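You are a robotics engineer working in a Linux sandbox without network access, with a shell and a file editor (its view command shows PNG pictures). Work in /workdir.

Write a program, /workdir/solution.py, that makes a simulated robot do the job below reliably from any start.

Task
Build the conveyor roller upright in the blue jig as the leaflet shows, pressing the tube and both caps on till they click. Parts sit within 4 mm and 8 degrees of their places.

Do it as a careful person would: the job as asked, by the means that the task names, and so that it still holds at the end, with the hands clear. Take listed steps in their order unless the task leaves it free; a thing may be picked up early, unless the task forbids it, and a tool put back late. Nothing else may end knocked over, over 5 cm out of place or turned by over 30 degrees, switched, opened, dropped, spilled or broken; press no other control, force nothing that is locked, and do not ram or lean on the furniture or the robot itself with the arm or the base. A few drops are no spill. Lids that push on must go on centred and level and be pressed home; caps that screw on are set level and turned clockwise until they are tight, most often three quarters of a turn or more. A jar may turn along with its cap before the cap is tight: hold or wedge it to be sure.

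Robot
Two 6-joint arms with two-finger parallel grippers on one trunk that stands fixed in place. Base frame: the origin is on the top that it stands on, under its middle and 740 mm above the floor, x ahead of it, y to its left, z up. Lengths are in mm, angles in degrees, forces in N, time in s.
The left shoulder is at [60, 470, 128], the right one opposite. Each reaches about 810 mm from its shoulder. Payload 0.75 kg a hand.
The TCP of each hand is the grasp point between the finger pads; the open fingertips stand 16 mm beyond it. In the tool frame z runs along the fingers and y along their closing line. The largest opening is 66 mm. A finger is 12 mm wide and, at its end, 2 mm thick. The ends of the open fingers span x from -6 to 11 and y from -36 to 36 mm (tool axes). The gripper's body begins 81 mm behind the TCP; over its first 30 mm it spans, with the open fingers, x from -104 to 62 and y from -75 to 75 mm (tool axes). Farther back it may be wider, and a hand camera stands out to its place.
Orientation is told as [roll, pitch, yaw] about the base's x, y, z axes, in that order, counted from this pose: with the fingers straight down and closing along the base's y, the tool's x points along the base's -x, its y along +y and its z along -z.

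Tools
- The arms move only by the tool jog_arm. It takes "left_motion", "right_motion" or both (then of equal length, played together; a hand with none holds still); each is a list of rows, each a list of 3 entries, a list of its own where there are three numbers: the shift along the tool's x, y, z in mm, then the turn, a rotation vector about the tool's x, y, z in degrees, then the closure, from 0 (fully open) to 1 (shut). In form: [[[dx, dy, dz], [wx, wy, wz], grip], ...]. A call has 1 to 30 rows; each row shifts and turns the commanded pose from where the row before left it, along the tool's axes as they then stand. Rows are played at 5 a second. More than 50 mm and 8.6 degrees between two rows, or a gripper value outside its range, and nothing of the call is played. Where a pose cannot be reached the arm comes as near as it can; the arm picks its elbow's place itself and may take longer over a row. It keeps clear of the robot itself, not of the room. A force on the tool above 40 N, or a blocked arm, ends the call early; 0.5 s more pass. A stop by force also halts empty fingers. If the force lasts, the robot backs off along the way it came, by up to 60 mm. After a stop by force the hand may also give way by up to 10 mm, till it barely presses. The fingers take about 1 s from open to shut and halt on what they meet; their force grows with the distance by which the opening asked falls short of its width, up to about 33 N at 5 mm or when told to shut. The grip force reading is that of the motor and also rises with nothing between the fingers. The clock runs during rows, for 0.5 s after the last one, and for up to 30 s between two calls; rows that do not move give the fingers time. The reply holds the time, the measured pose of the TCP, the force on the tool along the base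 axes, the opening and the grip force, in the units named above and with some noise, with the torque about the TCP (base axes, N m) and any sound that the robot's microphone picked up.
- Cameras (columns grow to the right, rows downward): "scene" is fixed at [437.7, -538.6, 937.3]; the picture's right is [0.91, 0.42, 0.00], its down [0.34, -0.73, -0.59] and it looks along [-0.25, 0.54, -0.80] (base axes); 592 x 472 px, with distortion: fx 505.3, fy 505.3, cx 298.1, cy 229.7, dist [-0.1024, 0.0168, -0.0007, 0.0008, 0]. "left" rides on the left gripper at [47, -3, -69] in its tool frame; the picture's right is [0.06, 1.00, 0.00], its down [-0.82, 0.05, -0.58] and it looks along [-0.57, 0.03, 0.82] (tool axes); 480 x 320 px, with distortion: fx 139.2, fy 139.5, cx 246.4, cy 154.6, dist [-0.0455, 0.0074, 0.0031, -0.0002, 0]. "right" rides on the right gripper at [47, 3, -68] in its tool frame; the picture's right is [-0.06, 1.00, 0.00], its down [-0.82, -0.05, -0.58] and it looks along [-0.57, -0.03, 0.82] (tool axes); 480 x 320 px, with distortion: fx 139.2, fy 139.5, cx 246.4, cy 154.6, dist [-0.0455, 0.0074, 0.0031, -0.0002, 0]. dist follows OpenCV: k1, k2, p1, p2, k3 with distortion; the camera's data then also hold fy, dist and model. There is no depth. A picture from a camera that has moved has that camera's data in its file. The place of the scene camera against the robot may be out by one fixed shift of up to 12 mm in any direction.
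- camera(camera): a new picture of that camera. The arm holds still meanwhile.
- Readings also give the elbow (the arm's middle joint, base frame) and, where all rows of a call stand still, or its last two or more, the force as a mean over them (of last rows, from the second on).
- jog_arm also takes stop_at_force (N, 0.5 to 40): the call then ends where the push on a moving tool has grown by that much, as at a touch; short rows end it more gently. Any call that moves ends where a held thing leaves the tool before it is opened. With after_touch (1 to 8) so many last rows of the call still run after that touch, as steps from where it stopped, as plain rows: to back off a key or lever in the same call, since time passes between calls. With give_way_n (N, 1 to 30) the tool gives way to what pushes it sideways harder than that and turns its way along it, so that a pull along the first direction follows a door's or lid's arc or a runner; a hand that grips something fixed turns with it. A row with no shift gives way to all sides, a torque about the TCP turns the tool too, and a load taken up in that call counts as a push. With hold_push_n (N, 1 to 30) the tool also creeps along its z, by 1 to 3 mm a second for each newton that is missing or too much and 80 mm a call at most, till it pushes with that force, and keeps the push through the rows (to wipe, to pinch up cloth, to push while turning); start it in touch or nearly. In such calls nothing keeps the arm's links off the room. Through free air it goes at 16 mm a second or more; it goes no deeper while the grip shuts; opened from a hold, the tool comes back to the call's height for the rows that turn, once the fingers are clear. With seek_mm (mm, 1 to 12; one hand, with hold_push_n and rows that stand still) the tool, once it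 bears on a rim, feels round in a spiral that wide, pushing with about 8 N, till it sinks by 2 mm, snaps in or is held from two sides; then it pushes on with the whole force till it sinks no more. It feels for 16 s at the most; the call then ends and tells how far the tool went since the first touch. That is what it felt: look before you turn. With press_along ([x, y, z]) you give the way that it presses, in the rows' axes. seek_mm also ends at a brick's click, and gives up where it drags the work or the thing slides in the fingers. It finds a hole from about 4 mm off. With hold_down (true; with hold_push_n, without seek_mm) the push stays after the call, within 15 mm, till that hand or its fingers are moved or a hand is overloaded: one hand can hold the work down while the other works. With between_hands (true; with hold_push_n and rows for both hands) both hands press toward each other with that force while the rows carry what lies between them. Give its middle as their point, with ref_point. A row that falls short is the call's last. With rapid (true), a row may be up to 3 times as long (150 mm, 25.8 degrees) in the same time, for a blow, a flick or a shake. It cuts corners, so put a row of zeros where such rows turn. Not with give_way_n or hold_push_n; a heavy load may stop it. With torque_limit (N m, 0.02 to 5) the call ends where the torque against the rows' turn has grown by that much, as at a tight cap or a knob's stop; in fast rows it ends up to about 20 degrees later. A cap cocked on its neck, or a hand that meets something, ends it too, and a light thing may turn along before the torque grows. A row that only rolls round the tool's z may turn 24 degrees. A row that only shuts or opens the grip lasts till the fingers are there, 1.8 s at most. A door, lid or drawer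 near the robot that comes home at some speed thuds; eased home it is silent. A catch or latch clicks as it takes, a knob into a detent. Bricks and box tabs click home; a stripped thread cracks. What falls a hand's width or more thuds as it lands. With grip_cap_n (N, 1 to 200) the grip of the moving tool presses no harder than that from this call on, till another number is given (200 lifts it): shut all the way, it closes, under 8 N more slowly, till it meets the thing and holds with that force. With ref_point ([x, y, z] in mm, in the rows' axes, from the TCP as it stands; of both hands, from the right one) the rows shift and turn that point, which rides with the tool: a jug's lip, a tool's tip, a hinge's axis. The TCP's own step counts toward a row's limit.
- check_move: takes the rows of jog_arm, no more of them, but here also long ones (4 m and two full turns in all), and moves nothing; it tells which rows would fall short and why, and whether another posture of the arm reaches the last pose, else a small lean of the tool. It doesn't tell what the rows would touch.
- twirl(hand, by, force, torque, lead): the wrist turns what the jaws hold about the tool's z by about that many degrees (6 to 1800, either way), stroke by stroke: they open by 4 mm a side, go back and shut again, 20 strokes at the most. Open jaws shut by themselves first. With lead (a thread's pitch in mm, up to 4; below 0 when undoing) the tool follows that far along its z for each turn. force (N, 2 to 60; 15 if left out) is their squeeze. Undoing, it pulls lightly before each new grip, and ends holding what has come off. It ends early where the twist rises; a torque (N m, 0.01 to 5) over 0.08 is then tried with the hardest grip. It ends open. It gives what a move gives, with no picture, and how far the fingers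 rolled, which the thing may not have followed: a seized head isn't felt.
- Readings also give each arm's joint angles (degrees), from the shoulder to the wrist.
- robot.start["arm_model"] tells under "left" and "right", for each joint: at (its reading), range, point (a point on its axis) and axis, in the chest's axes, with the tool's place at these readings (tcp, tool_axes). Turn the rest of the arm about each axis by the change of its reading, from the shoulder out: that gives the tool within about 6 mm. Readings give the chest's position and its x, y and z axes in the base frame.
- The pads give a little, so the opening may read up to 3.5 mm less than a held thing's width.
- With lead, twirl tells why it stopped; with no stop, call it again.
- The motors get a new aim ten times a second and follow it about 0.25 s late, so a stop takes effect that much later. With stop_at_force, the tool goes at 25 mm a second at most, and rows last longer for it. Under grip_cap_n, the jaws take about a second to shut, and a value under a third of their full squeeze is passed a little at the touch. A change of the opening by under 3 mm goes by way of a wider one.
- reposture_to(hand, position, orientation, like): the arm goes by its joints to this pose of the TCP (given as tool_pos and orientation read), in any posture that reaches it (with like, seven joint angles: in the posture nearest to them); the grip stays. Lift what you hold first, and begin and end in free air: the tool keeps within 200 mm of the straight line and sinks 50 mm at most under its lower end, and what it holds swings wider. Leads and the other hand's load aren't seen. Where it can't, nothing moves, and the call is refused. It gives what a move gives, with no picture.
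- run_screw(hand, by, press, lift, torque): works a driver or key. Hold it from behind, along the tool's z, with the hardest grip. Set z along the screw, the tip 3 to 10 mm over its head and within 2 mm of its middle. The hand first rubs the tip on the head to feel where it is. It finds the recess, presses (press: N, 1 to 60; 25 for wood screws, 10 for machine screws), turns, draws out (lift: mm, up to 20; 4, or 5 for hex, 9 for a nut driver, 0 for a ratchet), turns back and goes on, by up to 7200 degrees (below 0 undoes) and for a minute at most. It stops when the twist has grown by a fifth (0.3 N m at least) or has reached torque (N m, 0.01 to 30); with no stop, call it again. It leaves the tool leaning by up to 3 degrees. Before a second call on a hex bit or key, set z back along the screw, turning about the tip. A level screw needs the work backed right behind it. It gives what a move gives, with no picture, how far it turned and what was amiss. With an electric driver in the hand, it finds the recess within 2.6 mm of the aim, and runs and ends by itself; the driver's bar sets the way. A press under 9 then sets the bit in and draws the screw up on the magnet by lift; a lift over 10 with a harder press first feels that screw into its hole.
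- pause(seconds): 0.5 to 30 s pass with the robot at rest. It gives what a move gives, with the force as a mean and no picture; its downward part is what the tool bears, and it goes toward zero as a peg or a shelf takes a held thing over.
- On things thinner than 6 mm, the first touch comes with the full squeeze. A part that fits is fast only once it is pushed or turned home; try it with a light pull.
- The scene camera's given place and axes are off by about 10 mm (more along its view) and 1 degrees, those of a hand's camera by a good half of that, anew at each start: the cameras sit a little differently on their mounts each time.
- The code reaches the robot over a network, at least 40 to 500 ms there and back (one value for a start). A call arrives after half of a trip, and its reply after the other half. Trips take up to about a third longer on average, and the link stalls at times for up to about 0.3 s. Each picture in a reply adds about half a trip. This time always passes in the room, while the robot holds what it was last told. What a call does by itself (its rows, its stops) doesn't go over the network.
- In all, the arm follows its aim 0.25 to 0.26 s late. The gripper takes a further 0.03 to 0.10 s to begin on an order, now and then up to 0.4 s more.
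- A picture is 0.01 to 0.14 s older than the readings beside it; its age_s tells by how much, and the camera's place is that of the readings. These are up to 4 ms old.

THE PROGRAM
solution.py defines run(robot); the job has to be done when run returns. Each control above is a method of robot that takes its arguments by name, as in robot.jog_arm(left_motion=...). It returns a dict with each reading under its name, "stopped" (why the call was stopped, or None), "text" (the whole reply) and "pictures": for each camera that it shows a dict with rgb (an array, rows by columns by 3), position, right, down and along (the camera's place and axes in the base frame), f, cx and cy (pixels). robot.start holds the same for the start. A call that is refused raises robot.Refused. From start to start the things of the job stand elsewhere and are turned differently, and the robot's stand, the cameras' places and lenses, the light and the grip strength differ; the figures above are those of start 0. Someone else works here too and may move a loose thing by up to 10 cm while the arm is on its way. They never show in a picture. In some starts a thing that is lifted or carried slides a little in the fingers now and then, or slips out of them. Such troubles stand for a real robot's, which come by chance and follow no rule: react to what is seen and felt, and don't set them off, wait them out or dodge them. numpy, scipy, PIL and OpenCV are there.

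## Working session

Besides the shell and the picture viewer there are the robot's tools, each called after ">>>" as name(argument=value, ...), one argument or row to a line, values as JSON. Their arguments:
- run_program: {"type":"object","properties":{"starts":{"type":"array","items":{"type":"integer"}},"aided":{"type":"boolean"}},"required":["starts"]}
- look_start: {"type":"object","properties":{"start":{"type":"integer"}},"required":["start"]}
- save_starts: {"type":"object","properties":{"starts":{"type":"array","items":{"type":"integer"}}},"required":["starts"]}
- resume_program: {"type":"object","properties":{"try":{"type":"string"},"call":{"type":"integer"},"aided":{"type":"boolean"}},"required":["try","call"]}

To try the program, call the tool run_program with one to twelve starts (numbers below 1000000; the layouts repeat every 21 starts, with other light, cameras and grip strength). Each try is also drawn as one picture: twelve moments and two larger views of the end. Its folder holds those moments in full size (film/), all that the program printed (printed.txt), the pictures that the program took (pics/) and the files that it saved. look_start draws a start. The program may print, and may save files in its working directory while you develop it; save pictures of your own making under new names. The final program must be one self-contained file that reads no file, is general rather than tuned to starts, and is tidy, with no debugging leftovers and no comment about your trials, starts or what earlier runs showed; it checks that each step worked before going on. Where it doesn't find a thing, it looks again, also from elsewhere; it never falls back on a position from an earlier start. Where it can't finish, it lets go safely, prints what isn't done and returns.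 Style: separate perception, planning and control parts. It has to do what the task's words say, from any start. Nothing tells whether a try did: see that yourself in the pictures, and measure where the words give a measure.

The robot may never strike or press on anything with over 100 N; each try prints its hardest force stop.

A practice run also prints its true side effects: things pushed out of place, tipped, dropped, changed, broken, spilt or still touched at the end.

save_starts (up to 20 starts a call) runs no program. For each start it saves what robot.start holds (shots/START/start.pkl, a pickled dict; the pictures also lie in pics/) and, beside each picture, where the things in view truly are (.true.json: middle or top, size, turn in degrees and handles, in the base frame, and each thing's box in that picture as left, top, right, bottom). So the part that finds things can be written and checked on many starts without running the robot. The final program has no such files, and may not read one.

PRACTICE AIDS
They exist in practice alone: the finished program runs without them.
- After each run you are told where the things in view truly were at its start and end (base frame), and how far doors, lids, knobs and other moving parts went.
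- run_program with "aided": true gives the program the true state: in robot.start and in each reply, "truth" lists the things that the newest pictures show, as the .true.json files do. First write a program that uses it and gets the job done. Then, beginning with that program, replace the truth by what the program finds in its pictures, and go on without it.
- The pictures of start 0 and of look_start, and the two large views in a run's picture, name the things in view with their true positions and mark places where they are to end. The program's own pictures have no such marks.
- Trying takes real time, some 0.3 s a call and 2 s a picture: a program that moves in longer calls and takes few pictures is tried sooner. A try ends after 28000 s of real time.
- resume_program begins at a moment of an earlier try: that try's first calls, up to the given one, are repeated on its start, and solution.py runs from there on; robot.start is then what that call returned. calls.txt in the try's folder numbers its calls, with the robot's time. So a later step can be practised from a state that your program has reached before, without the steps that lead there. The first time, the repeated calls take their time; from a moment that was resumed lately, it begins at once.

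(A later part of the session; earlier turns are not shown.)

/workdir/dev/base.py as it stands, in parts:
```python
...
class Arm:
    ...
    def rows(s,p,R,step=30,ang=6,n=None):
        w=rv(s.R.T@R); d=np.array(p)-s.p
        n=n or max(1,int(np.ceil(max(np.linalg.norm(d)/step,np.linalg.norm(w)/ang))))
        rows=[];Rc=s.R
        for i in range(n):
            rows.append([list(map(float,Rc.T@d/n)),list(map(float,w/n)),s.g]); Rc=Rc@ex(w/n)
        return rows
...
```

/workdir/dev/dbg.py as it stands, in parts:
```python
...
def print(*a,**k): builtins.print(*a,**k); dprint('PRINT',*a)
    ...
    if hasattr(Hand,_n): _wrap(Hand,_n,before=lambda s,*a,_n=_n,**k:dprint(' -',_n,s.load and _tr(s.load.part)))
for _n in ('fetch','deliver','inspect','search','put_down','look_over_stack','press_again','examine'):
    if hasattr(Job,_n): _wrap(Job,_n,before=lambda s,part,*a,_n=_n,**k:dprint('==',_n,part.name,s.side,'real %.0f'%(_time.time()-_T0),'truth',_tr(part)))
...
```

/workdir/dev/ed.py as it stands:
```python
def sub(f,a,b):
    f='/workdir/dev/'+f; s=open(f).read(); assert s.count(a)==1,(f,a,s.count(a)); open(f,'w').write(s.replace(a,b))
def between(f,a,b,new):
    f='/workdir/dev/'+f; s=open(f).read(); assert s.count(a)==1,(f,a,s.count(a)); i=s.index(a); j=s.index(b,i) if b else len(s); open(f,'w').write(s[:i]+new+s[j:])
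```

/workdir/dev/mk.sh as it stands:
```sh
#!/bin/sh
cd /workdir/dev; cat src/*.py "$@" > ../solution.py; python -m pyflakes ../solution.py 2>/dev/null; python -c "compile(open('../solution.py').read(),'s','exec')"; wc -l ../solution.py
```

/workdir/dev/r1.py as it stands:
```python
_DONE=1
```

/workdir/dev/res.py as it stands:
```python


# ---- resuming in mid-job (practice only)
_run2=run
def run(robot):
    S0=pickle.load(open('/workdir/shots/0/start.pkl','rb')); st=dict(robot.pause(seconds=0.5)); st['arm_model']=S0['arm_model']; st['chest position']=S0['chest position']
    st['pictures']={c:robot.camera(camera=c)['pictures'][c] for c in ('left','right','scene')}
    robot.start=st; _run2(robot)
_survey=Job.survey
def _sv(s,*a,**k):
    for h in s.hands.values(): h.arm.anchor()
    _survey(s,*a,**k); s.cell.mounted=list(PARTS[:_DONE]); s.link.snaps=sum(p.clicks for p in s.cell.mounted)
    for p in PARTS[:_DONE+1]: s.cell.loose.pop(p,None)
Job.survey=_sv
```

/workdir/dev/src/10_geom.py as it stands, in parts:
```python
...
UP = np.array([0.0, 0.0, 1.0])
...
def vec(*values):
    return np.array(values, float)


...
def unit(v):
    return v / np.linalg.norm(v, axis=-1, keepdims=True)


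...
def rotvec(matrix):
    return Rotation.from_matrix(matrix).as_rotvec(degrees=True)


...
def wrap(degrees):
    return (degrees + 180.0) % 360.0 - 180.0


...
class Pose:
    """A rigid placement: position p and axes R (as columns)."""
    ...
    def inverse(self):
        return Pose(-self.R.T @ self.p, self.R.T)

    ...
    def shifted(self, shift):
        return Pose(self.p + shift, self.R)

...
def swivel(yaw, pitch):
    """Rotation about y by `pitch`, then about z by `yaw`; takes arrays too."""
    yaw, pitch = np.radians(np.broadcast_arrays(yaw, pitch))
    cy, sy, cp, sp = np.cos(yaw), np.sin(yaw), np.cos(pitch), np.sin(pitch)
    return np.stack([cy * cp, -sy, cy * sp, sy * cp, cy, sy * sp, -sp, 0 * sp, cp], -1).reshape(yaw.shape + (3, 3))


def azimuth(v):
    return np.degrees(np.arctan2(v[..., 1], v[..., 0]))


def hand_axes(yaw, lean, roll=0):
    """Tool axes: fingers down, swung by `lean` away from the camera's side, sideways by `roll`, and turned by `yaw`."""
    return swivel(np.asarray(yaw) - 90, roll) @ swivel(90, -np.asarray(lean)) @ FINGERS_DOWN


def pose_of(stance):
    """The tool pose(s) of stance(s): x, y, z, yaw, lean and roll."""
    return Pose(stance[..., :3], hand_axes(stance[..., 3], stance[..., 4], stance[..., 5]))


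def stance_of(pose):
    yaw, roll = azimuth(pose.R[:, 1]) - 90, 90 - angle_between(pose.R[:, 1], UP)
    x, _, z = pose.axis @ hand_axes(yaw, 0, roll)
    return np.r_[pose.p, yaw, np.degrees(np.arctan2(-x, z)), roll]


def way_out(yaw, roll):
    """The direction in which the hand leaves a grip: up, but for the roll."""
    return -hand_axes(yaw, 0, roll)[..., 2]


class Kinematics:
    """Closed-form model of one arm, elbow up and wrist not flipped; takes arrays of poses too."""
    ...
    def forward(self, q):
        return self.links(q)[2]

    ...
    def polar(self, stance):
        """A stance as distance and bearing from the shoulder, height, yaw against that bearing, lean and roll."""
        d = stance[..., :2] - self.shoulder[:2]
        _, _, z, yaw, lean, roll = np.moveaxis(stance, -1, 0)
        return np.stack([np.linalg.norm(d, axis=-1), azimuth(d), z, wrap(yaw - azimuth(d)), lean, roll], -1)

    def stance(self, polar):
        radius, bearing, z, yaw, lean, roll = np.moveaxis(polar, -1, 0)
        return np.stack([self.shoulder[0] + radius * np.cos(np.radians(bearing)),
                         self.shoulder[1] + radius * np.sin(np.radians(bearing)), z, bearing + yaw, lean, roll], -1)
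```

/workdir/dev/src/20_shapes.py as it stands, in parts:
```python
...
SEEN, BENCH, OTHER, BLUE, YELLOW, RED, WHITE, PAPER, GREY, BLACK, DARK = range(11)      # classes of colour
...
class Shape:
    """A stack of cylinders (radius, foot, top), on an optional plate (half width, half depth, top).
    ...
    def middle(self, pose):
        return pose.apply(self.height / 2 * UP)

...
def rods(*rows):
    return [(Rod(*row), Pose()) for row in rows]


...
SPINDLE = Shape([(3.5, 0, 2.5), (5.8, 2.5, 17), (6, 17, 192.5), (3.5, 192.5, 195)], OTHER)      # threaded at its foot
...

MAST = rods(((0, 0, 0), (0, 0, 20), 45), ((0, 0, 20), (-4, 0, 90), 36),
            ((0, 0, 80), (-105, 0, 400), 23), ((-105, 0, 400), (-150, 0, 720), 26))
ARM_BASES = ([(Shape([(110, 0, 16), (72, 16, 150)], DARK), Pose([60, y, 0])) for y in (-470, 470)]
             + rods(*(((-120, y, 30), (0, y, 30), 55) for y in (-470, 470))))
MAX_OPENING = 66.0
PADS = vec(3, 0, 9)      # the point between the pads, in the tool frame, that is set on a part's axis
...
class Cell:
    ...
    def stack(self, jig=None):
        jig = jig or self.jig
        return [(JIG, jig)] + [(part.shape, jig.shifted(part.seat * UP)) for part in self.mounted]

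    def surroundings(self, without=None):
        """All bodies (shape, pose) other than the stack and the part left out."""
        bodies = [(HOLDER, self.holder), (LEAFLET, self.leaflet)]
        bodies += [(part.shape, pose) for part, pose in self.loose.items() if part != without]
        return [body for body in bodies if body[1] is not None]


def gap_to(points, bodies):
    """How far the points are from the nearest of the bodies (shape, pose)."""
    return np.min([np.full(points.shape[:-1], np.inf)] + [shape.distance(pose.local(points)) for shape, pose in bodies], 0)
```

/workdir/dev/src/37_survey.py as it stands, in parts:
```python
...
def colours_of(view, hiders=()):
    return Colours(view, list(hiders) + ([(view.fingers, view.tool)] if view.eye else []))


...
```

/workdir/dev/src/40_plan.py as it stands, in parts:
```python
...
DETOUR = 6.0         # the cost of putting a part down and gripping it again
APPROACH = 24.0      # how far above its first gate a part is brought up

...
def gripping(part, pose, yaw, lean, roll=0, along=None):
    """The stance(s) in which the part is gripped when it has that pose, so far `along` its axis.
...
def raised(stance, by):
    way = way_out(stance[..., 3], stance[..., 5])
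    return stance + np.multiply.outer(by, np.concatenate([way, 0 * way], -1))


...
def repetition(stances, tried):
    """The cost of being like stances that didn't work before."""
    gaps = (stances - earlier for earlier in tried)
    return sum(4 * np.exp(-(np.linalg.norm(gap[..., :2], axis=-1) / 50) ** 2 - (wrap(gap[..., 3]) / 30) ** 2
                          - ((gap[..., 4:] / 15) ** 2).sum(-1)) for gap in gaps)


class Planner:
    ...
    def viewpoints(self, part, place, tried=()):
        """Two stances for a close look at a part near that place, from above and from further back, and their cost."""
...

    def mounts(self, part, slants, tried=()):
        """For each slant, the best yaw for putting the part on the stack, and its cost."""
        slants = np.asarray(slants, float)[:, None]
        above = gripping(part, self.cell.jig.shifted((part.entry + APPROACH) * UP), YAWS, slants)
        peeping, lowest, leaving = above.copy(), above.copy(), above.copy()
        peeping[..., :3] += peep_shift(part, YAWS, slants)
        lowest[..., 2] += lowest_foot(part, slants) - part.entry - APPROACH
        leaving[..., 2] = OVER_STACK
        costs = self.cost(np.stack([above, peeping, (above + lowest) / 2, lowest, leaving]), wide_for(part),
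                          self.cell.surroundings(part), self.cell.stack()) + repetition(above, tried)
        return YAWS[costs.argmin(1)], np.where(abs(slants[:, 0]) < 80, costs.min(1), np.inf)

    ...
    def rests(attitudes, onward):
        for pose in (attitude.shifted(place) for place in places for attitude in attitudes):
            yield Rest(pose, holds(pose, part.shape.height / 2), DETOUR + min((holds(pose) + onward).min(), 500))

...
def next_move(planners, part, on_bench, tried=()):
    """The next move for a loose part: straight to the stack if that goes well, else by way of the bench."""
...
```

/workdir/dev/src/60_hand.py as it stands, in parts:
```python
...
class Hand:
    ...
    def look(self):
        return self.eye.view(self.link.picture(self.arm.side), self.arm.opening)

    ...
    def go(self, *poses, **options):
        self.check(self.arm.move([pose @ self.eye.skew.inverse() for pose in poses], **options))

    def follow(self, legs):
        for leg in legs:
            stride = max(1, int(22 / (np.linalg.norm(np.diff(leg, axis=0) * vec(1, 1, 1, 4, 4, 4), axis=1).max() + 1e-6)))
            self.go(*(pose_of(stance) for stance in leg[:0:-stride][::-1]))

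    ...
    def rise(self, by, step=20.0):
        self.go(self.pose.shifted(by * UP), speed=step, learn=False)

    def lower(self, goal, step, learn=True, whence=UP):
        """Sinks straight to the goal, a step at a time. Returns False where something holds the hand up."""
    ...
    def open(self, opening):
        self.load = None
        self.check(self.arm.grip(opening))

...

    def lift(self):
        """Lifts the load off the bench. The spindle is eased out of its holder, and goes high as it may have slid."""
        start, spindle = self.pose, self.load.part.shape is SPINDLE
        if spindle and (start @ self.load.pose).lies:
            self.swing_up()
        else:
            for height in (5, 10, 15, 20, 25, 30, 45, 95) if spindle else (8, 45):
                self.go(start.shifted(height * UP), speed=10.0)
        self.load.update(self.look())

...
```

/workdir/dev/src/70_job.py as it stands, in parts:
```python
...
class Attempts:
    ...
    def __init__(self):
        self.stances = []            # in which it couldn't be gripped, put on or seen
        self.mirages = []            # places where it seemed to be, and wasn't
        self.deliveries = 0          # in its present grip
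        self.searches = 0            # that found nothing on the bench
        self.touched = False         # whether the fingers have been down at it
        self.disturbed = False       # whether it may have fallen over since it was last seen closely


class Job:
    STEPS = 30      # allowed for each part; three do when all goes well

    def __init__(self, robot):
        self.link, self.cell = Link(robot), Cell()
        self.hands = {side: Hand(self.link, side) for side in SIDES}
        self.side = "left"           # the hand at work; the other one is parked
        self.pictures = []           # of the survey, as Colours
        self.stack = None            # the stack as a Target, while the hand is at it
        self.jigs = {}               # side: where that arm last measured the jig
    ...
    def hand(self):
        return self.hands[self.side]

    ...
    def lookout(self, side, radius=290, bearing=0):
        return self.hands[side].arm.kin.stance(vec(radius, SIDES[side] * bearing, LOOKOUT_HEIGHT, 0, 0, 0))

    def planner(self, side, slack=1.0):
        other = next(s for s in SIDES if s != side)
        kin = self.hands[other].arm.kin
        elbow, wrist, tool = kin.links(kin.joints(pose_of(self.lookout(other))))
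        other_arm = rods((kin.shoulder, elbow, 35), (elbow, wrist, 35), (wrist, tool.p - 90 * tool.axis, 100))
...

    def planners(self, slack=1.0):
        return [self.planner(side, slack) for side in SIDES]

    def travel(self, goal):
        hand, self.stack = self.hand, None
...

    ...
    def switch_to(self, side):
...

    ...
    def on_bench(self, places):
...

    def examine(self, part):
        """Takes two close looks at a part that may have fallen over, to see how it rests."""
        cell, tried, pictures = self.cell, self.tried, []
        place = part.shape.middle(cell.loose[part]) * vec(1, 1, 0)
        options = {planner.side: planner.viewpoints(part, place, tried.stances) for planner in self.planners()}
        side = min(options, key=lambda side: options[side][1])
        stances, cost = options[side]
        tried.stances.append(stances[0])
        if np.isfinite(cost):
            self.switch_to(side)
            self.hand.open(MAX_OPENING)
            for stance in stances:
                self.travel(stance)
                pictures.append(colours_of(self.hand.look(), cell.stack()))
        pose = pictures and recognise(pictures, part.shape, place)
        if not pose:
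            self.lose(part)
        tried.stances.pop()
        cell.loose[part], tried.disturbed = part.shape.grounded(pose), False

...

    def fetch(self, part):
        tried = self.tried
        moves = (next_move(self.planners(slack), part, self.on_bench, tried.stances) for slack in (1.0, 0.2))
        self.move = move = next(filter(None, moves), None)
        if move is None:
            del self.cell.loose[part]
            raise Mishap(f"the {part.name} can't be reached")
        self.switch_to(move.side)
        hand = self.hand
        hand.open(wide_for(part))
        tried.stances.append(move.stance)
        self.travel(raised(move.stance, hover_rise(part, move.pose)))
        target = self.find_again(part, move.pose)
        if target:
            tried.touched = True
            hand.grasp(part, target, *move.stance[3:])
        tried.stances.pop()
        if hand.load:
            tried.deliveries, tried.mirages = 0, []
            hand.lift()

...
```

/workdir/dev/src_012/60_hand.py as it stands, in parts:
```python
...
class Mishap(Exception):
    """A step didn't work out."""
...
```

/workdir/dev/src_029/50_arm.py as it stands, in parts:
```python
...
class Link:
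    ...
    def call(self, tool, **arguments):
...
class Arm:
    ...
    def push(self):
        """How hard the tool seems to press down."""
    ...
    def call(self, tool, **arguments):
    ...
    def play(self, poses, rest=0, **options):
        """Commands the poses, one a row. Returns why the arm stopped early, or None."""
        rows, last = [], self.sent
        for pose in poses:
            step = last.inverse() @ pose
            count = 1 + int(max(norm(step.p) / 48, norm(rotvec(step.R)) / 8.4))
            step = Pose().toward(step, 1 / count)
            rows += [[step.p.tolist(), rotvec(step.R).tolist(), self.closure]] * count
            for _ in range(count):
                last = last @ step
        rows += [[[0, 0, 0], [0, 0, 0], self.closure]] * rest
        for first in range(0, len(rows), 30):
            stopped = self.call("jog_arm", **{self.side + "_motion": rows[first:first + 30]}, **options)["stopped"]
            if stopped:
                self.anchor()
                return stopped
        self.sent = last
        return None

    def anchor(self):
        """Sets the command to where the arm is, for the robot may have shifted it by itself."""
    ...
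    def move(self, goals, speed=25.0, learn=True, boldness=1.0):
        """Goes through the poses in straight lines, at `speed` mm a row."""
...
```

```bash
cd /workdir/dev; cat > e6.py <<'EOF'


def run(robot):
    job=Job(robot); hand=job.hand; hand.open(66)
    hand.follow([hand.arm.kin.stance(np.linspace(*hand.arm.kin.polar(np.array([stance_of(hand.pose),job.lookout('left',290,60)])),30))])
    def ok(pads,yaw,lean,roll,grip=0.0):
        R=hand_axes(yaw,lean,roll); goal=Pose(pads-R@PADS,R); rows=[]; last=hand.arm.sent
        st=stance_of(last); st[3]=st[3]+wrap(yaw-bear)-wrap(st[3]-(-60))-0; mid=pose_of(np.r_[st[:3],(-60+st[3])/2,0,0])
        for g in (mid,pose_of(np.r_[st[:4],0,0]),goal.shifted(80*way_out(yaw,roll)),goal):
            s=last.inverse()@g; rows.append([s.p.tolist(),rotvec(s.R).tolist(),grip]); last=g
        return robot.check_move(left_motion=rows)['text']
    def least(c,a,z,yaw,lean,roll,lo,hi):
        why=''
        for _ in range(5):
            r=(lo+hi)/2; t=ok(c+r*swivel(a,0)[:,0]+z*UP,yaw,lean,roll)
            if 'every' in t: hi=r
            else: lo=r; why=t
        return round(hi),why[28:100]
    for a in (-90,-60):
        bear=a
        for name,dy,lean,roll in (('radial',90,0,0),('radial',90,0,15),('radial',90,0,28),('radial',90,0,40),('radial',90,-30,28),('radial',90,30,28),('ends',0,0,0),('ends',0,-20,0),('ends',0,-40,0),('ends',0,-55,0),('diag',45,-30,15),('diag',45,-40,28)):
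            print('base',a,name,dy,lean,roll,least(vec(60,470,0),a,25,a+dy,lean,roll,100,228))
    for a in (90,45):
        bear=-95
        for name,dy,lean,roll in (('radial',-90,0,0),('radial',-90,0,-28),('ends',180,0,0),('ends',180,20,0),('ends',180,40,0)):
            print('mast',a,name,dy,lean,roll,least(vec(0,0,0),a,25,a+dy,lean,roll,50,178))
EOF
./mk.sh e6.py
```

```text
2237 ../solution.py
```

>>> run_program(
  starts=[61],
  aided=true,
)

```text
start 61: the program ran to its end; ended at 60 s after 172 calls; force stops 0; side effects: none; picture: runs/032_start61/film.png
truly, at the start (base frame, mm): steel spindle middle [488.0, 375.0, 104.0], turned -135.0 degrees; black drive pulley middle [110.0, 287.0, 23.0], turned -15.0 degrees; roller tube middle [164.0, 59.0, 50.0], turned 66.0 degrees; yellow bearing cap middle [204.0, -142.0, 14.0], turned 121.0 degrees; red spindle cap middle [311.0, 281.0, 10.0], turned 146.0 degrees
truly, at the end (base frame, mm): steel spindle middle [488.0, 375.0, 104.0], turned -135.0 degrees; black drive pulley middle [110.0, 287.0, 23.0], turned -15.0 degrees; roller tube middle [164.0, 59.0, 50.0], turned 66.0 degrees; yellow bearing cap middle [204.0, -142.0, 14.0], turned 121.0 degrees; red spindle cap middle [311.0, 281.0, 10.0], turned 146.0 degrees; leaflet middle [475.0, -26.0, 133.0], turned -132.0 degrees
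arm would meet the robot's body; short by 66.0 mm and ")
base -90 diag 45 -30 15 (132, "row 4 (row 4: the arm would meet the robot's body; short by 33.0 mm and ")
base -90 diag 45 -40 28 (132, "row 4 (row 4: the arm would meet the robot's body; short by 16.0 mm and ")
base -60 radial 90 0 0 (172, "row 4 (row 4: the arm would meet the robot's body; short by 14.0 mm and ")
base -60 radial 90 0 15 (156, "row 4 (row 4: the arm would meet the robot's body; short by 8.0 mm and 0")
base -60 radial 90 0 28 (148, "row 4 (row 4: the arm would meet the robot's body; short by 4.0 mm and 0")
base -60 radial 90 0 40 (144, "row 4 (row 4: the arm would meet the robot's body; short by 5.0 mm and 0")
base -60 radial 90 -30 28 (148, "row 4 (row 4: the arm would meet the robot's body; short by 9.0 mm and 0")
base -60 radial 90 30 28 (144, "row 4 (row 4: the arm would meet the robot's body; short by 11.0 mm and ")
base -60 ends 0 0 0 (132, "row 4 (row 4: the arm would meet the robot's body; short by 6.0 mm and 0")
base -60 ends 0 -20 0 (120, "row 4 (row 4: the arm would meet the robot's body; short by 64.0 mm and ")
base -60 ends 0 -40 0 (124, "row 4 (row 4: the arm would meet the robot's body; short by 58.0 mm and ")
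base -60 ends 0 -55 0 (124, "row 4 (row 4: the arm would meet the robot's body; short by 55.0 mm and ")
base -60 diag 45 -30 15 (144, "row 4 (row 4: the arm would meet the robot's body; short by 17.0 mm and ")
base -60 diag 45 -40 28 (144, "row 4 (row 4: the arm would meet the robot's body; short by 5.0 mm and 0")
mast 90 radial -90 0 0 (102, "row 4 (row 4: the arm would meet the robot's body; short by 7.0 mm and 0")
mast 90 radial -90 0 -28 (90, "row 4 (row 4: the arm would meet the robot's body; short by 7.0 mm and 0")
mast 90 ends 180 0 0 (138, "row 4 (row 4: the arm would meet the robot's body; short by 20.0 mm and ")
mast 90 ends 180 20 0 (86, "row 4 (row 4: the arm would meet the robot's body; short by 11.0 mm and ")
mast 90 ends 180 40 0 (58, "row 4 (row 4: the arm would meet the robot's body; short by 22.0 mm and ")
mast 45 radial -90 0 0 (98, "row 4 (row 4: the arm would meet the robot's body; short by 10.0 mm and ")
mast 45 radial -90 0 -28 (86, "row 4 (row 4: the arm would meet the robot's body; short by 10.0 mm and ")
mast 45 ends 180 0 0 (122, "row 4 (row 4: the arm would meet the robot's body; short by 20.0 mm and ")
mast 45 ends 180 20 0 (70, "row 4 (row 4: the arm would meet the robot's body; short by 10.0 mm and ")
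mast 45 ends 180 40 0 (54, '')
```

```bash
cd /workdir/dev; head -12 ../runs/032_start61/printed.txt | cut -c1-60; python - <<'EOF'
from ed import *
sub('src/20_shapes.py','MAST = rods(((0, 0, 0), (0, 0, 20), 45)','MAST = rods(((0, 0, 0), (0, 0, 30), 48)')
sub('src/20_shapes.py','Shape([(110, 0, 16), (72, 16, 150)], DARK)','Shape([(108, 0, 90), (72, 90, 150)], DARK)')
sub('src/20_shapes.py','MAST = rods(','# The fixed parts of the robot, as wide as it keeps its own hands from them.\nMAST = rods(')
sub('src/40_plan.py','''APPROACH = 24.0 ''','''SHOVE = 70.0         # how far a part is pushed that lies where it can't be gripped
APPROACH = 24.0 ''')
sub('src/40_plan.py','''    def mounts(self''','''    def shoves(self, part, on_bench, tried=()):
        """Two stances between which shut fingers push a lying part along its axis into the open, and their cost."""
        pose, bodies = self.cell.loose[part], self.cell.surroundings(part) + self.cell.stack()
        heading, across, lean = (a.ravel() for a in np.meshgrid(azimuth(pose.axis) + vec(0, 180), (-90, 90), range(-40, 41, 20)))
        way, reaches = swivel(heading, 0)[..., 0], np.linspace(-32, SHOVE, 4) - part.shape.height / 2
        stances = gripping(part, pose, heading + across, lean) + np.multiply.outer(reaches, np.c_[way, 0 * way])
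        goals = part.shape.middle(pose) * vec(1, 1, 0) + SHOVE * way
        cramped = np.maximum(80 - gap_to(goals + 10 * UP, bodies + MAST + ARM_BASES), 0) / 10
        costs = self.cost(stances, 0, bodies) + cramped ** 2 + 30 * ~on_bench(goals) + repetition(stances[0], tried)
        return stances[[0, -1], costs.argmin()], costs.min()

    def mounts(self''')
between('src/70_job.py','    def examine(self','        pose = pictures and','''    def take_turn(self, plan, slack=1.0):
        """Hands over to the arm for which `plan` gives the cheaper stances, and returns them; none if neither can."""
        options = {planner.side: plan(planner) for planner in self.planners(slack)}
        side = min(options, key=lambda side: options[side][1])
        stances, cost = options[side]
        self.tried.stances.append(stances[0])
        if not np.isfinite(cost):
            return []
        self.switch_to(side)
        return list(stances)

    def examine(self, part):
        """Takes two close looks at a part that may have fallen over, to see how it rests."""
        cell, tried, pictures = self.cell, self.tried, []
        place = part.shape.middle(cell.loose[part]) * vec(1, 1, 0)
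        for stance in self.take_turn(lambda planner: planner.viewpoints(part, place, tried.stances)):
            self.hand.open(MAX_OPENING)
            self.travel(stance)
            pictures.append(colours_of(self.hand.look(), cell.stack()))
''')
between('src/70_job.py','    def fetch(self','        self.switch_to(move.side)','''    def shove(self, part):
        """Pushes a part that can't be gripped where it lies into the open."""
        cell, tried = self.cell, self.tried
        stances = self.take_turn(lambda planner: planner.shoves(part, self.on_bench, tried.stances), 0.2)
        if stances:
            self.hand.open(0)
            self.travel(raised(stances[0], 60))
            tried.misses, tried.disturbed = 0, True
            cell.loose[part] = cell.loose[part].shifted(self.hand.sweep(*map(pose_of, stances)) * SHOVE)
        return bool(stances)

    def fetch(self, part):
        tried = self.tried
        moves = (next_move(self.planners(slack), part, self.on_bench, tried.stances) for slack in (1.0, 0.2))
        self.move = move = next(filter(None, moves), None)
        if (not move or tried.misses > 1) and self.cell.loose[part].lies and part.shape is not SPINDLE and self.shove(part):
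            return
        if not move:
            del self.cell.loose[part]
            raise Mishap(f"the {part.name} can't be reached")
''')
sub('src/70_job.py','''            tried.touched = True
''','''            tried.touched, tried.misses = True, tried.misses + 1
''')
sub('src/70_job.py','tried.deliveries, tried.mirages = 0, []','tried.misses, tried.deliveries, tried.mirages = 0, 0, []')
sub('src/70_job.py','''        self.deliveries = 0 ''','''        self.misses = 0              # grips that failed where it is now
        self.deliveries = 0 ''')
sub('src/60_hand.py','''    def lift(self):''','''    def sweep(self, start, end):
        """Comes down at one pose, pushes slowly to the other and goes up. Returns the direction of the push."""
        self.lower(start, 10.0)
        self.go(end.shifted((self.pose.p[2] - start.p[2]) * UP), speed=5.0, learn=False)
        self.rise(60)
        return unit(end.p - start.p)

    def lift(self):''')
sub('dbg.py',"'press_again','examine')","'press_again','examine','shove')")
EOF
./mk.sh dbg.py res.py r1.py
```

```text
base -90 radial 90 0 0 (172, "row 4 (row 4: the arm would me
base -90 radial 90 0 15 (156, "row 4 (row 4: the arm would m
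base -90 radial 90 0 28 (144, "row 4 (row 4: the arm would m
base -90 radial 90 0 40 (140, "row 4 (row 4: the arm would m
base -90 radial 90 -30 28 (144, "row 4 (row 4: the arm would
base -90 radial 90 30 28 (148, "row 4 (row 4: the arm would 
base -90 ends 0 0 0 (136, "row 4 (row 4: the arm would meet 
base -90 ends 0 -20 0 (120, "row 4 (row 4: the arm would mee
base -90 ends 0 -40 0 (120, "row 4 (row 4: the arm would mee
base -90 ends 0 -55 0 (120, "row 4 (row 4: the arm would mee
base -90 diag 45 -30 15 (132, "row 4 (row 4: the arm would m
base -90 diag 45 -40 28 (132, "row 4 (row 4: the arm would m
2352 ../solution.py
```

>>> resume_program(
  try="029_start61",
  call=90,
  aided=true,
)

```text
start 61: the program ran to its end; ended at 1200 s after 407 calls; force stops 0; side effects: none; picture: runs/033_start61/film.png
truly, at the start (base frame, mm): steel spindle middle [488.0, 375.0, 104.0], turned -135.0 degrees; black drive pulley middle [110.0, 287.0, 23.0], turned -15.0 degrees; roller tube middle [164.0, 59.0, 50.0], turned 66.0 degrees; yellow bearing cap middle [204.0, -142.0, 14.0], turned 121.0 degrees; red spindle cap middle [311.0, 281.0, 10.0], turned 146.0 degrees
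truly, at the end (base frame, mm): steel spindle middle [237.0, 201.0, 110.0], turned 177.0 degrees; black drive pulley middle [359.0, 358.0, 23.0], turned 46.0 degrees; roller tube middle [164.0, 59.0, 50.0], turned 66.0 degrees; yellow bearing cap middle [204.0, -142.0, 14.0], turned 121.0 degrees; red spindle cap middle [311.0, 281.0, 10.0], turned 146.0 degrees
Trying again: the pulley can't be reached.
Trying again: the pulley can't be reached.
Trying again: the arm stopped: stopped in row 3 (left hand): the arm was blocked (arm near the robot's body); the commanded pose is now the measured one.
Trying again: the pulley isn't where it seemed to be.
Trying again: the pulley left the fingers.
Giving up, as the pulley couldn't be mounted. Not mounted: pulley, tube, yellow cap, red cap.
```

```bash
cd /workdir/dev; grep -n "PRINT\|^==\|plan\|!!\|sweep" ../runs/033_start61/debug.txt | cut -c1-220
```

```text
21:== search pulley left real 90 truth ([-6.0, 352.0, 24.0], 84)
32:== examine pulley left real 126 truth ([-6.0, 352.0, 24.0], 84)
42:== fetch pulley left real 146 truth ([-6.0, 352.0, 24.0], 84)
43:  plan None pose [ 25.9 358.9  22.7] [-0.9  0.4  0.1]
44:  plan None pose [ 25.9 358.9  22.7] [-0.9  0.4  0.1]
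45:== shove pulley left real 175 truth ([-6.0, 352.0, 24.0], 84)
46:PRINT Trying again: the pulley can't be reached.
50:== search pulley left real 189 truth ([-6.0, 352.0, 24.0], 84)
64:== examine pulley left real 227 truth ([-6.0, 352.0, 24.0], 84)
73:== fetch pulley left real 247 truth ([-6.0, 352.0, 24.0], 84)
74:  plan None pose [ 26.  359.   22.7] [-0.9  0.4  0.1]
75:  plan None pose [ 26.  359.   22.7] [-0.9  0.4  0.1]
76:== shove pulley left real 278 truth ([-6.0, 352.0, 24.0], 84)
77:PRINT Trying again: the pulley can't be reached.
81:== search pulley left real 292 truth ([-6.0, 352.0, 24.0], 84)
95:== examine pulley left real 330 truth ([-6.0, 352.0, 24.0], 84)
105:== fetch pulley left real 352 truth ([-6.0, 352.0, 24.0], 84)
106:  plan None pose [ 25.6 357.9  22.7] [-0.9  0.4  0.1]
107:  plan None pose [ 25.6 357.9  22.7] [-0.9  0.4  0.1]
108:== shove pulley left real 383 truth ([-6.0, 352.0, 24.0], 84)
119:   !!extra jog_arm {'left hand out of reach, approached as far as the arm can': "row 11 (row 11: the arm would meet the robot's body; short by 5.0 mm and 0.0 degrees)"}
120:      sweep t562.9 c134 p [ -6.4 361.7  32.5] err [-52.5  17.9   0.9] [-0.7  0.4  0.1] F [-3.4 -3.9 -2.8] w 0.0
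122:== examine pulley left real 441 truth ([16.0, 344.0, 24.0], 85)
124:   !!extra jog_arm {'left hand out of reach, approached as far as the arm can': "row 1 (row 1: the arm would meet the robot's body; short by 30.0 mm and 1.0 degrees)"}
126:   !! jog_arm call 138 t 569.4 stopped stopped in row 3 (left hand): the arm was blocked (arm near the robot's body); the commanded pose is now the measured one heard None
127:PRINT Trying again: the arm stopped: stopped in row 3 (left hand): the arm was blocked (arm near the robot's body); the commanded pose is now the measured one.
131:== examine pulley left real 453 truth ([16.0, 344.0, 24.0], 85)
143:== fetch pulley left real 479 truth ([16.0, 344.0, 24.0], 85)
144:  plan None pose [ 41.3 348.5  22.7] [-1.   0.2  0.1]
145:  plan None pose [ 41.3 348.5  22.7] [-1.   0.2  0.1]
146:== shove pulley left real 520 truth ([16.0, 344.0, 24.0], 85)
158:      sweep t634.5 c162 p [ 60.9 338.   32.2] err [-2.5  0.9 -0.8] [ 0.2  1.  -0.2] F [0.6 4.6 0.2] w 0.0
160:== examine pulley left real 559 truth ([89.0, 330.0, 24.0], 85)
172:== fetch pulley left real 580 truth ([89.0, 330.0, 24.0], 85)
173:  plan None pose [120.5 345.4  22.7] [-1.   0.1  0.1]
174:  plan None pose [120.5 345.4  22.7] [-1.   0.1  0.1]
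175:== shove pulley left real 608 truth ([89.0, 330.0, 24.0], 85)
179:   !!extra jog_arm {'left hand out of reach, approached as far as the arm can': "row 2 (row 2: the arm would meet the robot's body; short by 12.0 mm and 0.0 degrees)"}
181:   !!extra jog_arm {'left hand out of reach, approached as far as the arm can': "row 1 (row 1: the arm would meet the robot's body; short by 8.0 mm and 2.0 degrees)"}
183:      sweep t706.3 c179 p [142.  326.7 105.1] err [ -1.9 -10.3   1.8] [-1.8  1.1 -0.4] F [-2.8  4.3  0.3] w 0.0
185:== examine pulley left real 631 truth ([89.0, 330.0, 24.0], 85)
193:PRINT Trying again: the pulley isn't where it seemed to be.
197:== search pulley left real 645 truth ([89.0, 330.0, 24.0], 85)
198:== examine pulley left real 647 truth ([89.0, 330.0, 24.0], 85)
212:== fetch pulley left real 661 truth ([89.0, 330.0, 24.0], 85)
213:  plan None pose [113.8 333.5  22.7] [-1.   0.1  0.1]
214:  plan None pose [113.8 333.5  22.7] [-1.   0.1  0.1]
215:== shove pulley left real 690 truth ([89.0, 330.0, 24.0], 85)
227:      sweep t793.6 c215 p [127.6 327.1  31. ] err [-9.2  3.  -2.6] [ 0.7  2.1 -0.6] F [-2.7  5.4  0.4] w 0.0
229:== examine pulley left real 712 truth ([159.0, 322.0, 24.0], 85)
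241:== fetch pulley left real 727 truth ([159.0, 322.0, 24.0], 85)
242:  plan ('left', 42.0, array([159.2, 325.5,  33.4, 356.7,  -5.8,  15. ]), False) pose [178.3 326.6  22.7] [-1.   0.1  0.1]
267:== deliver pulley left real 770 truth ([163.0, 321.0, 68.0], 85)
268:== put_down pulley left real 770 truth ([163.0, 321.0, 68.0], 85)
286:== examine pulley left real 818 truth ([419.0, 257.0, 24.0], 84)
297:== fetch pulley left real 832 truth ([419.0, 257.0, 24.0], 84)
298:  plan ('left', 29.8, array([416.4, 263.1,  33.2, 298.4,  49. ,   0. ]), False) pose [429.6 238.7  22.7] [-0.5  0.9  0.1]
324:== deliver pulley left real 870 truth ([422.0, 258.0, 71.0], 85)
325:== put_down pulley left real 870 truth ([422.0, 258.0, 71.0], 85)
326:   !!SLIP at [424.4, 259.0, 88.1] [356.0, -470.3, 327.3]
327:   !! jog_arm call 299 t 969.7 stopped stopped in row 1 (left hand): the held thing left the tool; the commanded pose is now the measured one heard None
328:PRINT Trying again: the pulley left the fingers.
332:== search pulley left real 892 truth ([476.0, 162.0, 23.0], 180)
339:== examine pulley left real 913 truth ([476.0, 162.0, 23.0], 180)
349:== fetch pulley left real 929 truth ([476.0, 162.0, 23.0], 180)
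350:  plan ('left', 72.9, array([474.2, 170. ,  30.6, -45. ,  55. ,   0. ]), False) pose [478.2 166.   46. ] [-0.  0. -1.]
377:== deliver pulley left real 969 truth ([479.0, 165.0, 69.0], 180)
378:== put_down pulley left real 969 truth ([479.0, 165.0, 69.0], 180)
395:== examine pulley left real 1018 truth ([363.0, 374.0, 24.0], 84)
404:== fetch pulley left real 1036 truth ([363.0, 374.0, 24.0], 84)
405:  plan ('left', 32.0, array([358.5, 379.9,  33.2, 296.7,  49. ,   0. ]), False) pose [371.  355.2  22.7] [-0.4  0.9  0.1]
426:PRINT Giving up, as the pulley couldn't be mounted. Not mounted: pulley, tube, yellow cap, red cap.
427:== put_down pulley left real 1080 truth ([364.0, 373.0, 70.0], 84)
```

```bash
cd /workdir/dev; sed -n '108,121p;175,184p' ../runs/033_start61/debug.txt | cut -c1-200; cat > /tmp/q.py <<'EOF'
import sys; sys.path.insert(0,'/workdir/dev')
from t34 import *
log=pickle.load(open('/workdir/runs/033_start61/log.pkl','rb')); kin=Kinematics(S0['arm_model']['left'],vec(0,0,128))
for e in log:
    if e[0]=='move' and (695<e[6]<708 or 555<e[6]<570): print(e[6],kin.polar(stance_of(kin.forward(e[3]))).round(),e[3].round(),kin.polar(stance_of(kin.forward(e[5]))).round())
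EOF
python /tmp/q.py
```

```text
== shove pulley left real 383 truth ([-6.0, 352.0, 24.0], 84)
   grip 0 -> 0.0 22.1
      follow t542.4 c124 p [ -2.1 281.8 129.3] err [-0.5 -0.2 -0.7] [-0.2  0.2 -0.1] F [-0.2 -1.6 -4.7] w 0.0
      follow t552.5 c126 p [-48.9 381.  130. ] err [0.4 1.  0. ] [ 0.2 -0.4 -0.2] F [-4.4 -3.8  0.4] w 0.0
      follow t553.6 c127 p [-49.3 380.7  92.4] err [-0.   0.7 -0.1] [-0.  -0.   0.2] F [ 0.1 -0.2  3.8] w 0.0
      lower t554.6 c128 p [-49.1 380.3  82. ] err [ 0.2  0.3 -0.4] [-0.  -0.   0.2] F [-0.8 -0.5  3.6] w 0.0
      lower t555.7 c129 p [-50.3 379.3  73. ] err [-1.  -0.7  0.6] [-0.  -0.1 -0. ] F [-0.1 -0.6  3.7] w 0.0
      lower t556.8 c130 p [-49.1 379.5  62.1] err [ 0.2 -0.5 -0.4] [ 0.3 -0.   0.1] F [-0.3 -1.1  4. ] w 0.0
      lower t557.8 c131 p [-48.7 379.6  53. ] err [ 0.6 -0.4  0.5] [-0.   0.3  0. ] F [ 0.1 -1.4  3.2] w 0.0
      lower t558.8 c132 p [-49.2 380.3  42.7] err [0.1 0.3 0.2] [-0.1  0.1 -0.3] F [ 0.4 -1.4  3.7] w 0.0
      lower t559.9 c133 p [-49.3 380.4  31.6] err [-0.   0.4 -0.9] [ 0.1  0.  -0.1] F [-1.3  0.3  3.2] w 0.0
   !!extra jog_arm {'left hand out of reach, approached as far as the arm can': "row 11 (row 11: the arm would meet the robot's body; short by 5.0 mm and 0.0 degrees)"}
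      sweep t562.9 c134 p [ -6.4 361.7  32.5] err [-52.5  17.9   0.9] [-0.7  0.4  0.1] F [-3.4 -3.9 -2.8] w 0.0
      rise t564.6 c135 p [-57.7 382.7  95.9] err [-51.3  21.    3.4] [-1.6  0.5  0.1] F [ 0.6 -0.6 -4.6] w 0.0
== shove pulley left real 608 truth ([89.0, 330.0, 24.0], 85)
   grip 0 -> 0.0 22.5
      follow t689.0 c174 p [ 50.3 272.5 132.4] err [ 0.2 -0.3  2.4] [-0.5  0.1  0.1] F [ 0.8 -1.4 -4.7] w 0.0
      follow t699.0 c176 p [ 43.8 348.2 129.4] err [ 1.4  0.6 -0.6] [ 0.2 -0.3 -0.3] F [ 1.5  3.4 -2.5] w 0.0
   !!extra jog_arm {'left hand out of reach, approached as far as the arm can': "row 2 (row 2: the arm would meet the robot's body; short by 12.0 mm and 0.0 degrees)"}
      follow t700.2 c177 p [ 42.3 348.3 104.6] err [-0.1  0.7 12.1] [ 0.1 -0.  -0.1] F [-0.7  0.5  3.4] w 0.0
   !!extra jog_arm {'left hand out of reach, approached as far as the arm can': "row 1 (row 1: the arm would meet the robot's body; short by 8.0 mm and 2.0 degrees)"}
      lower t701.2 c178 p [ 42.1 348.8 103.3] err [-0.3  1.2  7.7] [ 0.4 -0.  -0.1] F [ 0.4 -0.5  2.4] w 0.0
      sweep t706.3 c179 p [142.  326.7 105.1] err [ -1.9 -10.3   1.8] [-1.8  1.1 -0.4] F [-2.8  4.3  0.3] w 0.0
      rise t707.7 c180 p [142.6 316.9 170.7] err [ 0.6 -9.8  5.6] [-3.1  1.  -0.6] F [ 0.1 -0.9 -4.1] w 0.0
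555.7 [ 142. -141.   72.   32.  -23.    1.] [-129.  -17.  143.   -8.   76.  -18.] [ 143. -141.   73.   32.  -23.    1.]
556.8 [ 142. -141.   62.   32.  -23.    1.] [-129.  -15.  144.   -8.   74.  -18.] [ 142. -140.   62.   32.  -24.    0.]
557.8 [ 142. -141.   52.   32.  -23.    1.] [-129.  -14.  145.   -8.   71.  -17.] [ 141. -140.   53.   32.  -23.    0.]
558.8 [ 142. -141.   42.   32.  -23.    1.] [-129.  -12.  146.   -8.   68.  -17.] [ 141. -141.   43.   32.  -23.    0.]
559.9 [ 142. -141.   33.   32.  -23.    1.] [-129.  -10.  147.   -9.   66.  -16.] [ 141. -141.   32.   32.  -23.    0.]
562.9 [127. -96.  32. -12. -23.   1.] [-101.  -11.  148.    3.   66.    5.] [ 127. -122.   32.   13.  -22.    0.]
564.6 [ 127. -122.   93.   13.  -22.    0.] [-117.  -22.  142.   -3.   82.   -8.] [ 147. -143.   96.   35.  -21.    0.]
568.1 [ 147. -143.  190.   35.  -21.    0.] [-132.  -28.  126.   -8.  100.  -24.] [ 147. -144.   96.   36.  -20.    0.]
569.4 [ 145.  -81.  190. -142.    7.   -1.] [-76. -37. 130.  -3.  93. 146.] [ 146. -144.   76.   35.  -20.    0.]
699.0 [124. -98. 130.   5. -23.   1.] [-97. -26. 137.  -1.  92.  -3.] [123. -98. 129.   4. -23.   1.]
700.2 [124. -98.  93.   5. -23.   1.] [-97. -22. 142.  -1.  83.  -3.] [123. -98. 105.   5. -23.   1.]
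701.2 [124. -98.  96.   5. -23.   1.] [-97. -22. 142.  -1.  83.  -3.] [123. -98. 103.   5. -24.   1.]
706.3 [157. -58. 103. -36. -23.   1.] [-70. -18. 137.  10.  83.  20.] [165. -60. 105. -34. -21.  -0.]
707.7 [165. -60. 165. -34. -21.  -0.] [-70. -23. 127.   8.  95.  23.] [174. -62. 171. -33. -18.  -1.]
```

```bash
cd /workdir/dev; python - <<'EOF'
from ed import *
sub('src/50_arm.py','''            stopped = self.call("jog_arm", **{self.side + "_motion": rows[first:first + 30]}, **options)["stopped"]
            if stopped:
                self.anchor()
                return stopped
''','''            reply = self.call("jog_arm", **{self.side + "_motion": rows[first:first + 30]}, **options)
            if reply["stopped"] or "out of reach" in reply["text"]:
                self.anchor()
                return reply["stopped"] or "it can't go that far"
''')
between('src/40_plan.py','''        heading, across, lean = (''','''        goals = ''','''        heading, across, lean, aside = (a.ravel() for a in np.meshgrid(
            azimuth(pose.axis) + vec(0, 180), (-90, 90), range(-40, 41, 20), vec(0, -0.6, 0.6) * part.shape.radius))
        way, reaches = swivel(heading, 0)[..., 0], np.linspace(-32, SHOVE, 4) - part.shape.height / 2
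        stances = np.repeat(gripping(part, pose, heading + across, lean)[None], len(reaches), 0)
        stances[..., :3] += np.multiply.outer(reaches, way) + aside[:, None] * np.cross(UP, way)
''')
sub('src/40_plan.py','''        costs = self.cost(stances, 0, bodies) + cramped ** 2 + 30 * ~on_bench(goals) + repetition(stances[0], tried)
''','''        costs = self.cost(stances, MAX_OPENING, bodies) + cramped ** 2 + abs(aside) / 5 + 30 * ~on_bench(goals)
        costs += repetition(stances[0], tried)
''')
sub('src/20_shapes.py','Shape([(108, 0, 90), (72, 90, 150)], DARK)','Shape([(110, 0, 90), (72, 90, 150)], DARK)')
sub('src/70_job.py','STEPS = 30 ','STEPS = 60 ')
sub('src/40_plan.py','SHOVE = 70.0 ','SHOVE = 90.0 ')
EOF
./mk.sh dbg.py res.py r1.py
```

```text
2355 ../solution.py
```

>>> resume_program(
  try="029_start61",
  call=90,
  aided=true,
)

```text
start 61: the program ran to its end; ended at 1938 s after 544 calls; force stops 0; side effects: none; picture: runs/034_start61/film.png
truly, at the start (base frame, mm): steel spindle middle [488.0, 375.0, 104.0], turned -135.0 degrees; black drive pulley middle [110.0, 287.0, 23.0], turned -15.0 degrees; roller tube middle [164.0, 59.0, 50.0], turned 66.0 degrees; yellow bearing cap middle [204.0, -142.0, 14.0], turned 121.0 degrees; red spindle cap middle [311.0, 281.0, 10.0], turned 146.0 degrees
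truly, at the end (base frame, mm): steel spindle middle [237.0, 201.0, 110.0], turned 177.0 degrees; black drive pulley middle [72.0, 346.0, 24.0], turned 121.0 degrees; roller tube middle [164.0, 59.0, 50.0], turned 66.0 degrees; yellow bearing cap middle [204.0, -142.0, 14.0], turned 121.0 degrees; red spindle cap middle [311.0, 281.0, 10.0], turned 146.0 degrees
Trying again: the pulley can't be reached.
Trying again: the pulley can't be reached.
Trying again: the pulley can't be reached.
Trying again: the pulley can't be reached.
Trying again: the pulley can't be reached.
Trying again: the pulley can't be reached.
Trying again: the pulley can't be reached.
Trying again: the pulley can't be reached.
Trying again: the pulley can't be reached.
Trying again: the pulley can't be reached.
Trying again: the pulley can't be reached.
Trying again: the pulley can't be reached.
Trying again: the pulley can't be reached.
Trying again: the pulley can't be reached.
Trying again: the pulley can't be reached.
Trying again: the pulley can't be reached.
Trying again: the pulley can't be reached.
Trying again: the pulley can't be reached.
Trying again: the pulley can't be reached.
Giving up, as the pulley couldn't be mounted. Not mounted: pulley, tube, yellow cap, red cap.
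```

```bash
cd /workdir/dev; grep -n "PRINT\|^==\|plan\|!!\|sweep" ../runs/034_start61/debug.txt | cut -c1-220 | head -32; ls ../runs/034_start61/pics | grep png | sed -n 20,40p | tr '\n' ' '
```

```text
21:== search pulley left real 54 truth ([-6.0, 352.0, 24.0], 84)
32:== examine pulley left real 88 truth ([-6.0, 352.0, 24.0], 84)
42:== fetch pulley left real 108 truth ([-6.0, 352.0, 24.0], 84)
43:  plan None pose [ 25.8 358.2  22.7] [-0.9  0.4  0.1]
44:  plan None pose [ 25.8 358.2  22.7] [-0.9  0.4  0.1]
45:== shove pulley left real 131 truth ([-6.0, 352.0, 24.0], 84)
56:      sweep t334.2 c64 p [ 59.  320.8  32.7] err [-0.3 -1.8  0.4] [-0.2  0.3 -0.2] F [0.3 4.7 0. ] w 0.0
58:== examine pulley left real 159 truth ([71.0, 346.0, 24.0], 83)
69:== fetch pulley left real 175 truth ([71.0, 346.0, 24.0], 83)
70:  plan None pose [ 90.  374.9  22.7] [-0.8 -0.6  0.1]
71:  plan None pose [ 90.  374.9  22.7] [-0.8 -0.6  0.1]
72:== shove pulley left real 194 truth ([71.0, 346.0, 24.0], 83)
73:PRINT Trying again: the pulley can't be reached.
77:== search pulley left real 207 truth ([71.0, 346.0, 24.0], 83)
86:== examine pulley left real 231 truth ([71.0, 346.0, 24.0], 83)
96:== fetch pulley left real 247 truth ([71.0, 346.0, 24.0], 83)
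97:  plan None pose [ 94.2 376.6  22.7] [-0.8 -0.6  0.1]
98:  plan None pose [ 94.2 376.6  22.7] [-0.8 -0.6  0.1]
99:== shove pulley left real 267 truth ([71.0, 346.0, 24.0], 83)
100:PRINT Trying again: the pulley can't be reached.
104:== search pulley left real 280 truth ([71.0, 346.0, 24.0], 83)
113:== examine pulley left real 304 truth ([72.0, 346.0, 24.0], 83)
124:== fetch pulley left real 320 truth ([72.0, 346.0, 24.0], 83)
125:  plan None pose [ 93.4 375.5  22.7] [-0.8 -0.6  0.1]
126:  plan None pose [ 93.4 375.5  22.7] [-0.8 -0.6  0.1]
127:== shove pulley left real 342 truth ([72.0, 346.0, 24.0], 83)
128:PRINT Trying again: the pulley can't be reached.
132:== search pulley left real 355 truth ([72.0, 346.0, 24.0], 83)
141:== examine pulley left real 377 truth ([72.0, 346.0, 24.0], 83)
152:== fetch pulley left real 395 truth ([72.0, 346.0, 24.0], 83)
153:  plan None pose [ 90.9 376.8  22.7] [-0.8 -0.6  0.1]
154:  plan None pose [ 90.9 376.8  22.7] [-0.8 -0.6  0.1]
160_right.png 162_right.png 164_right.png 173_left.png 176_left.png 197_left.png 200_left.png 205_left.png 209_scene.png 211_left.png 213_left.png 215_left.png 217_left.png 224_left.png 227_left.png 232_left.png 236_scene.png 238_left.png 240_left.png 242_left.png 244_left.png 
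```

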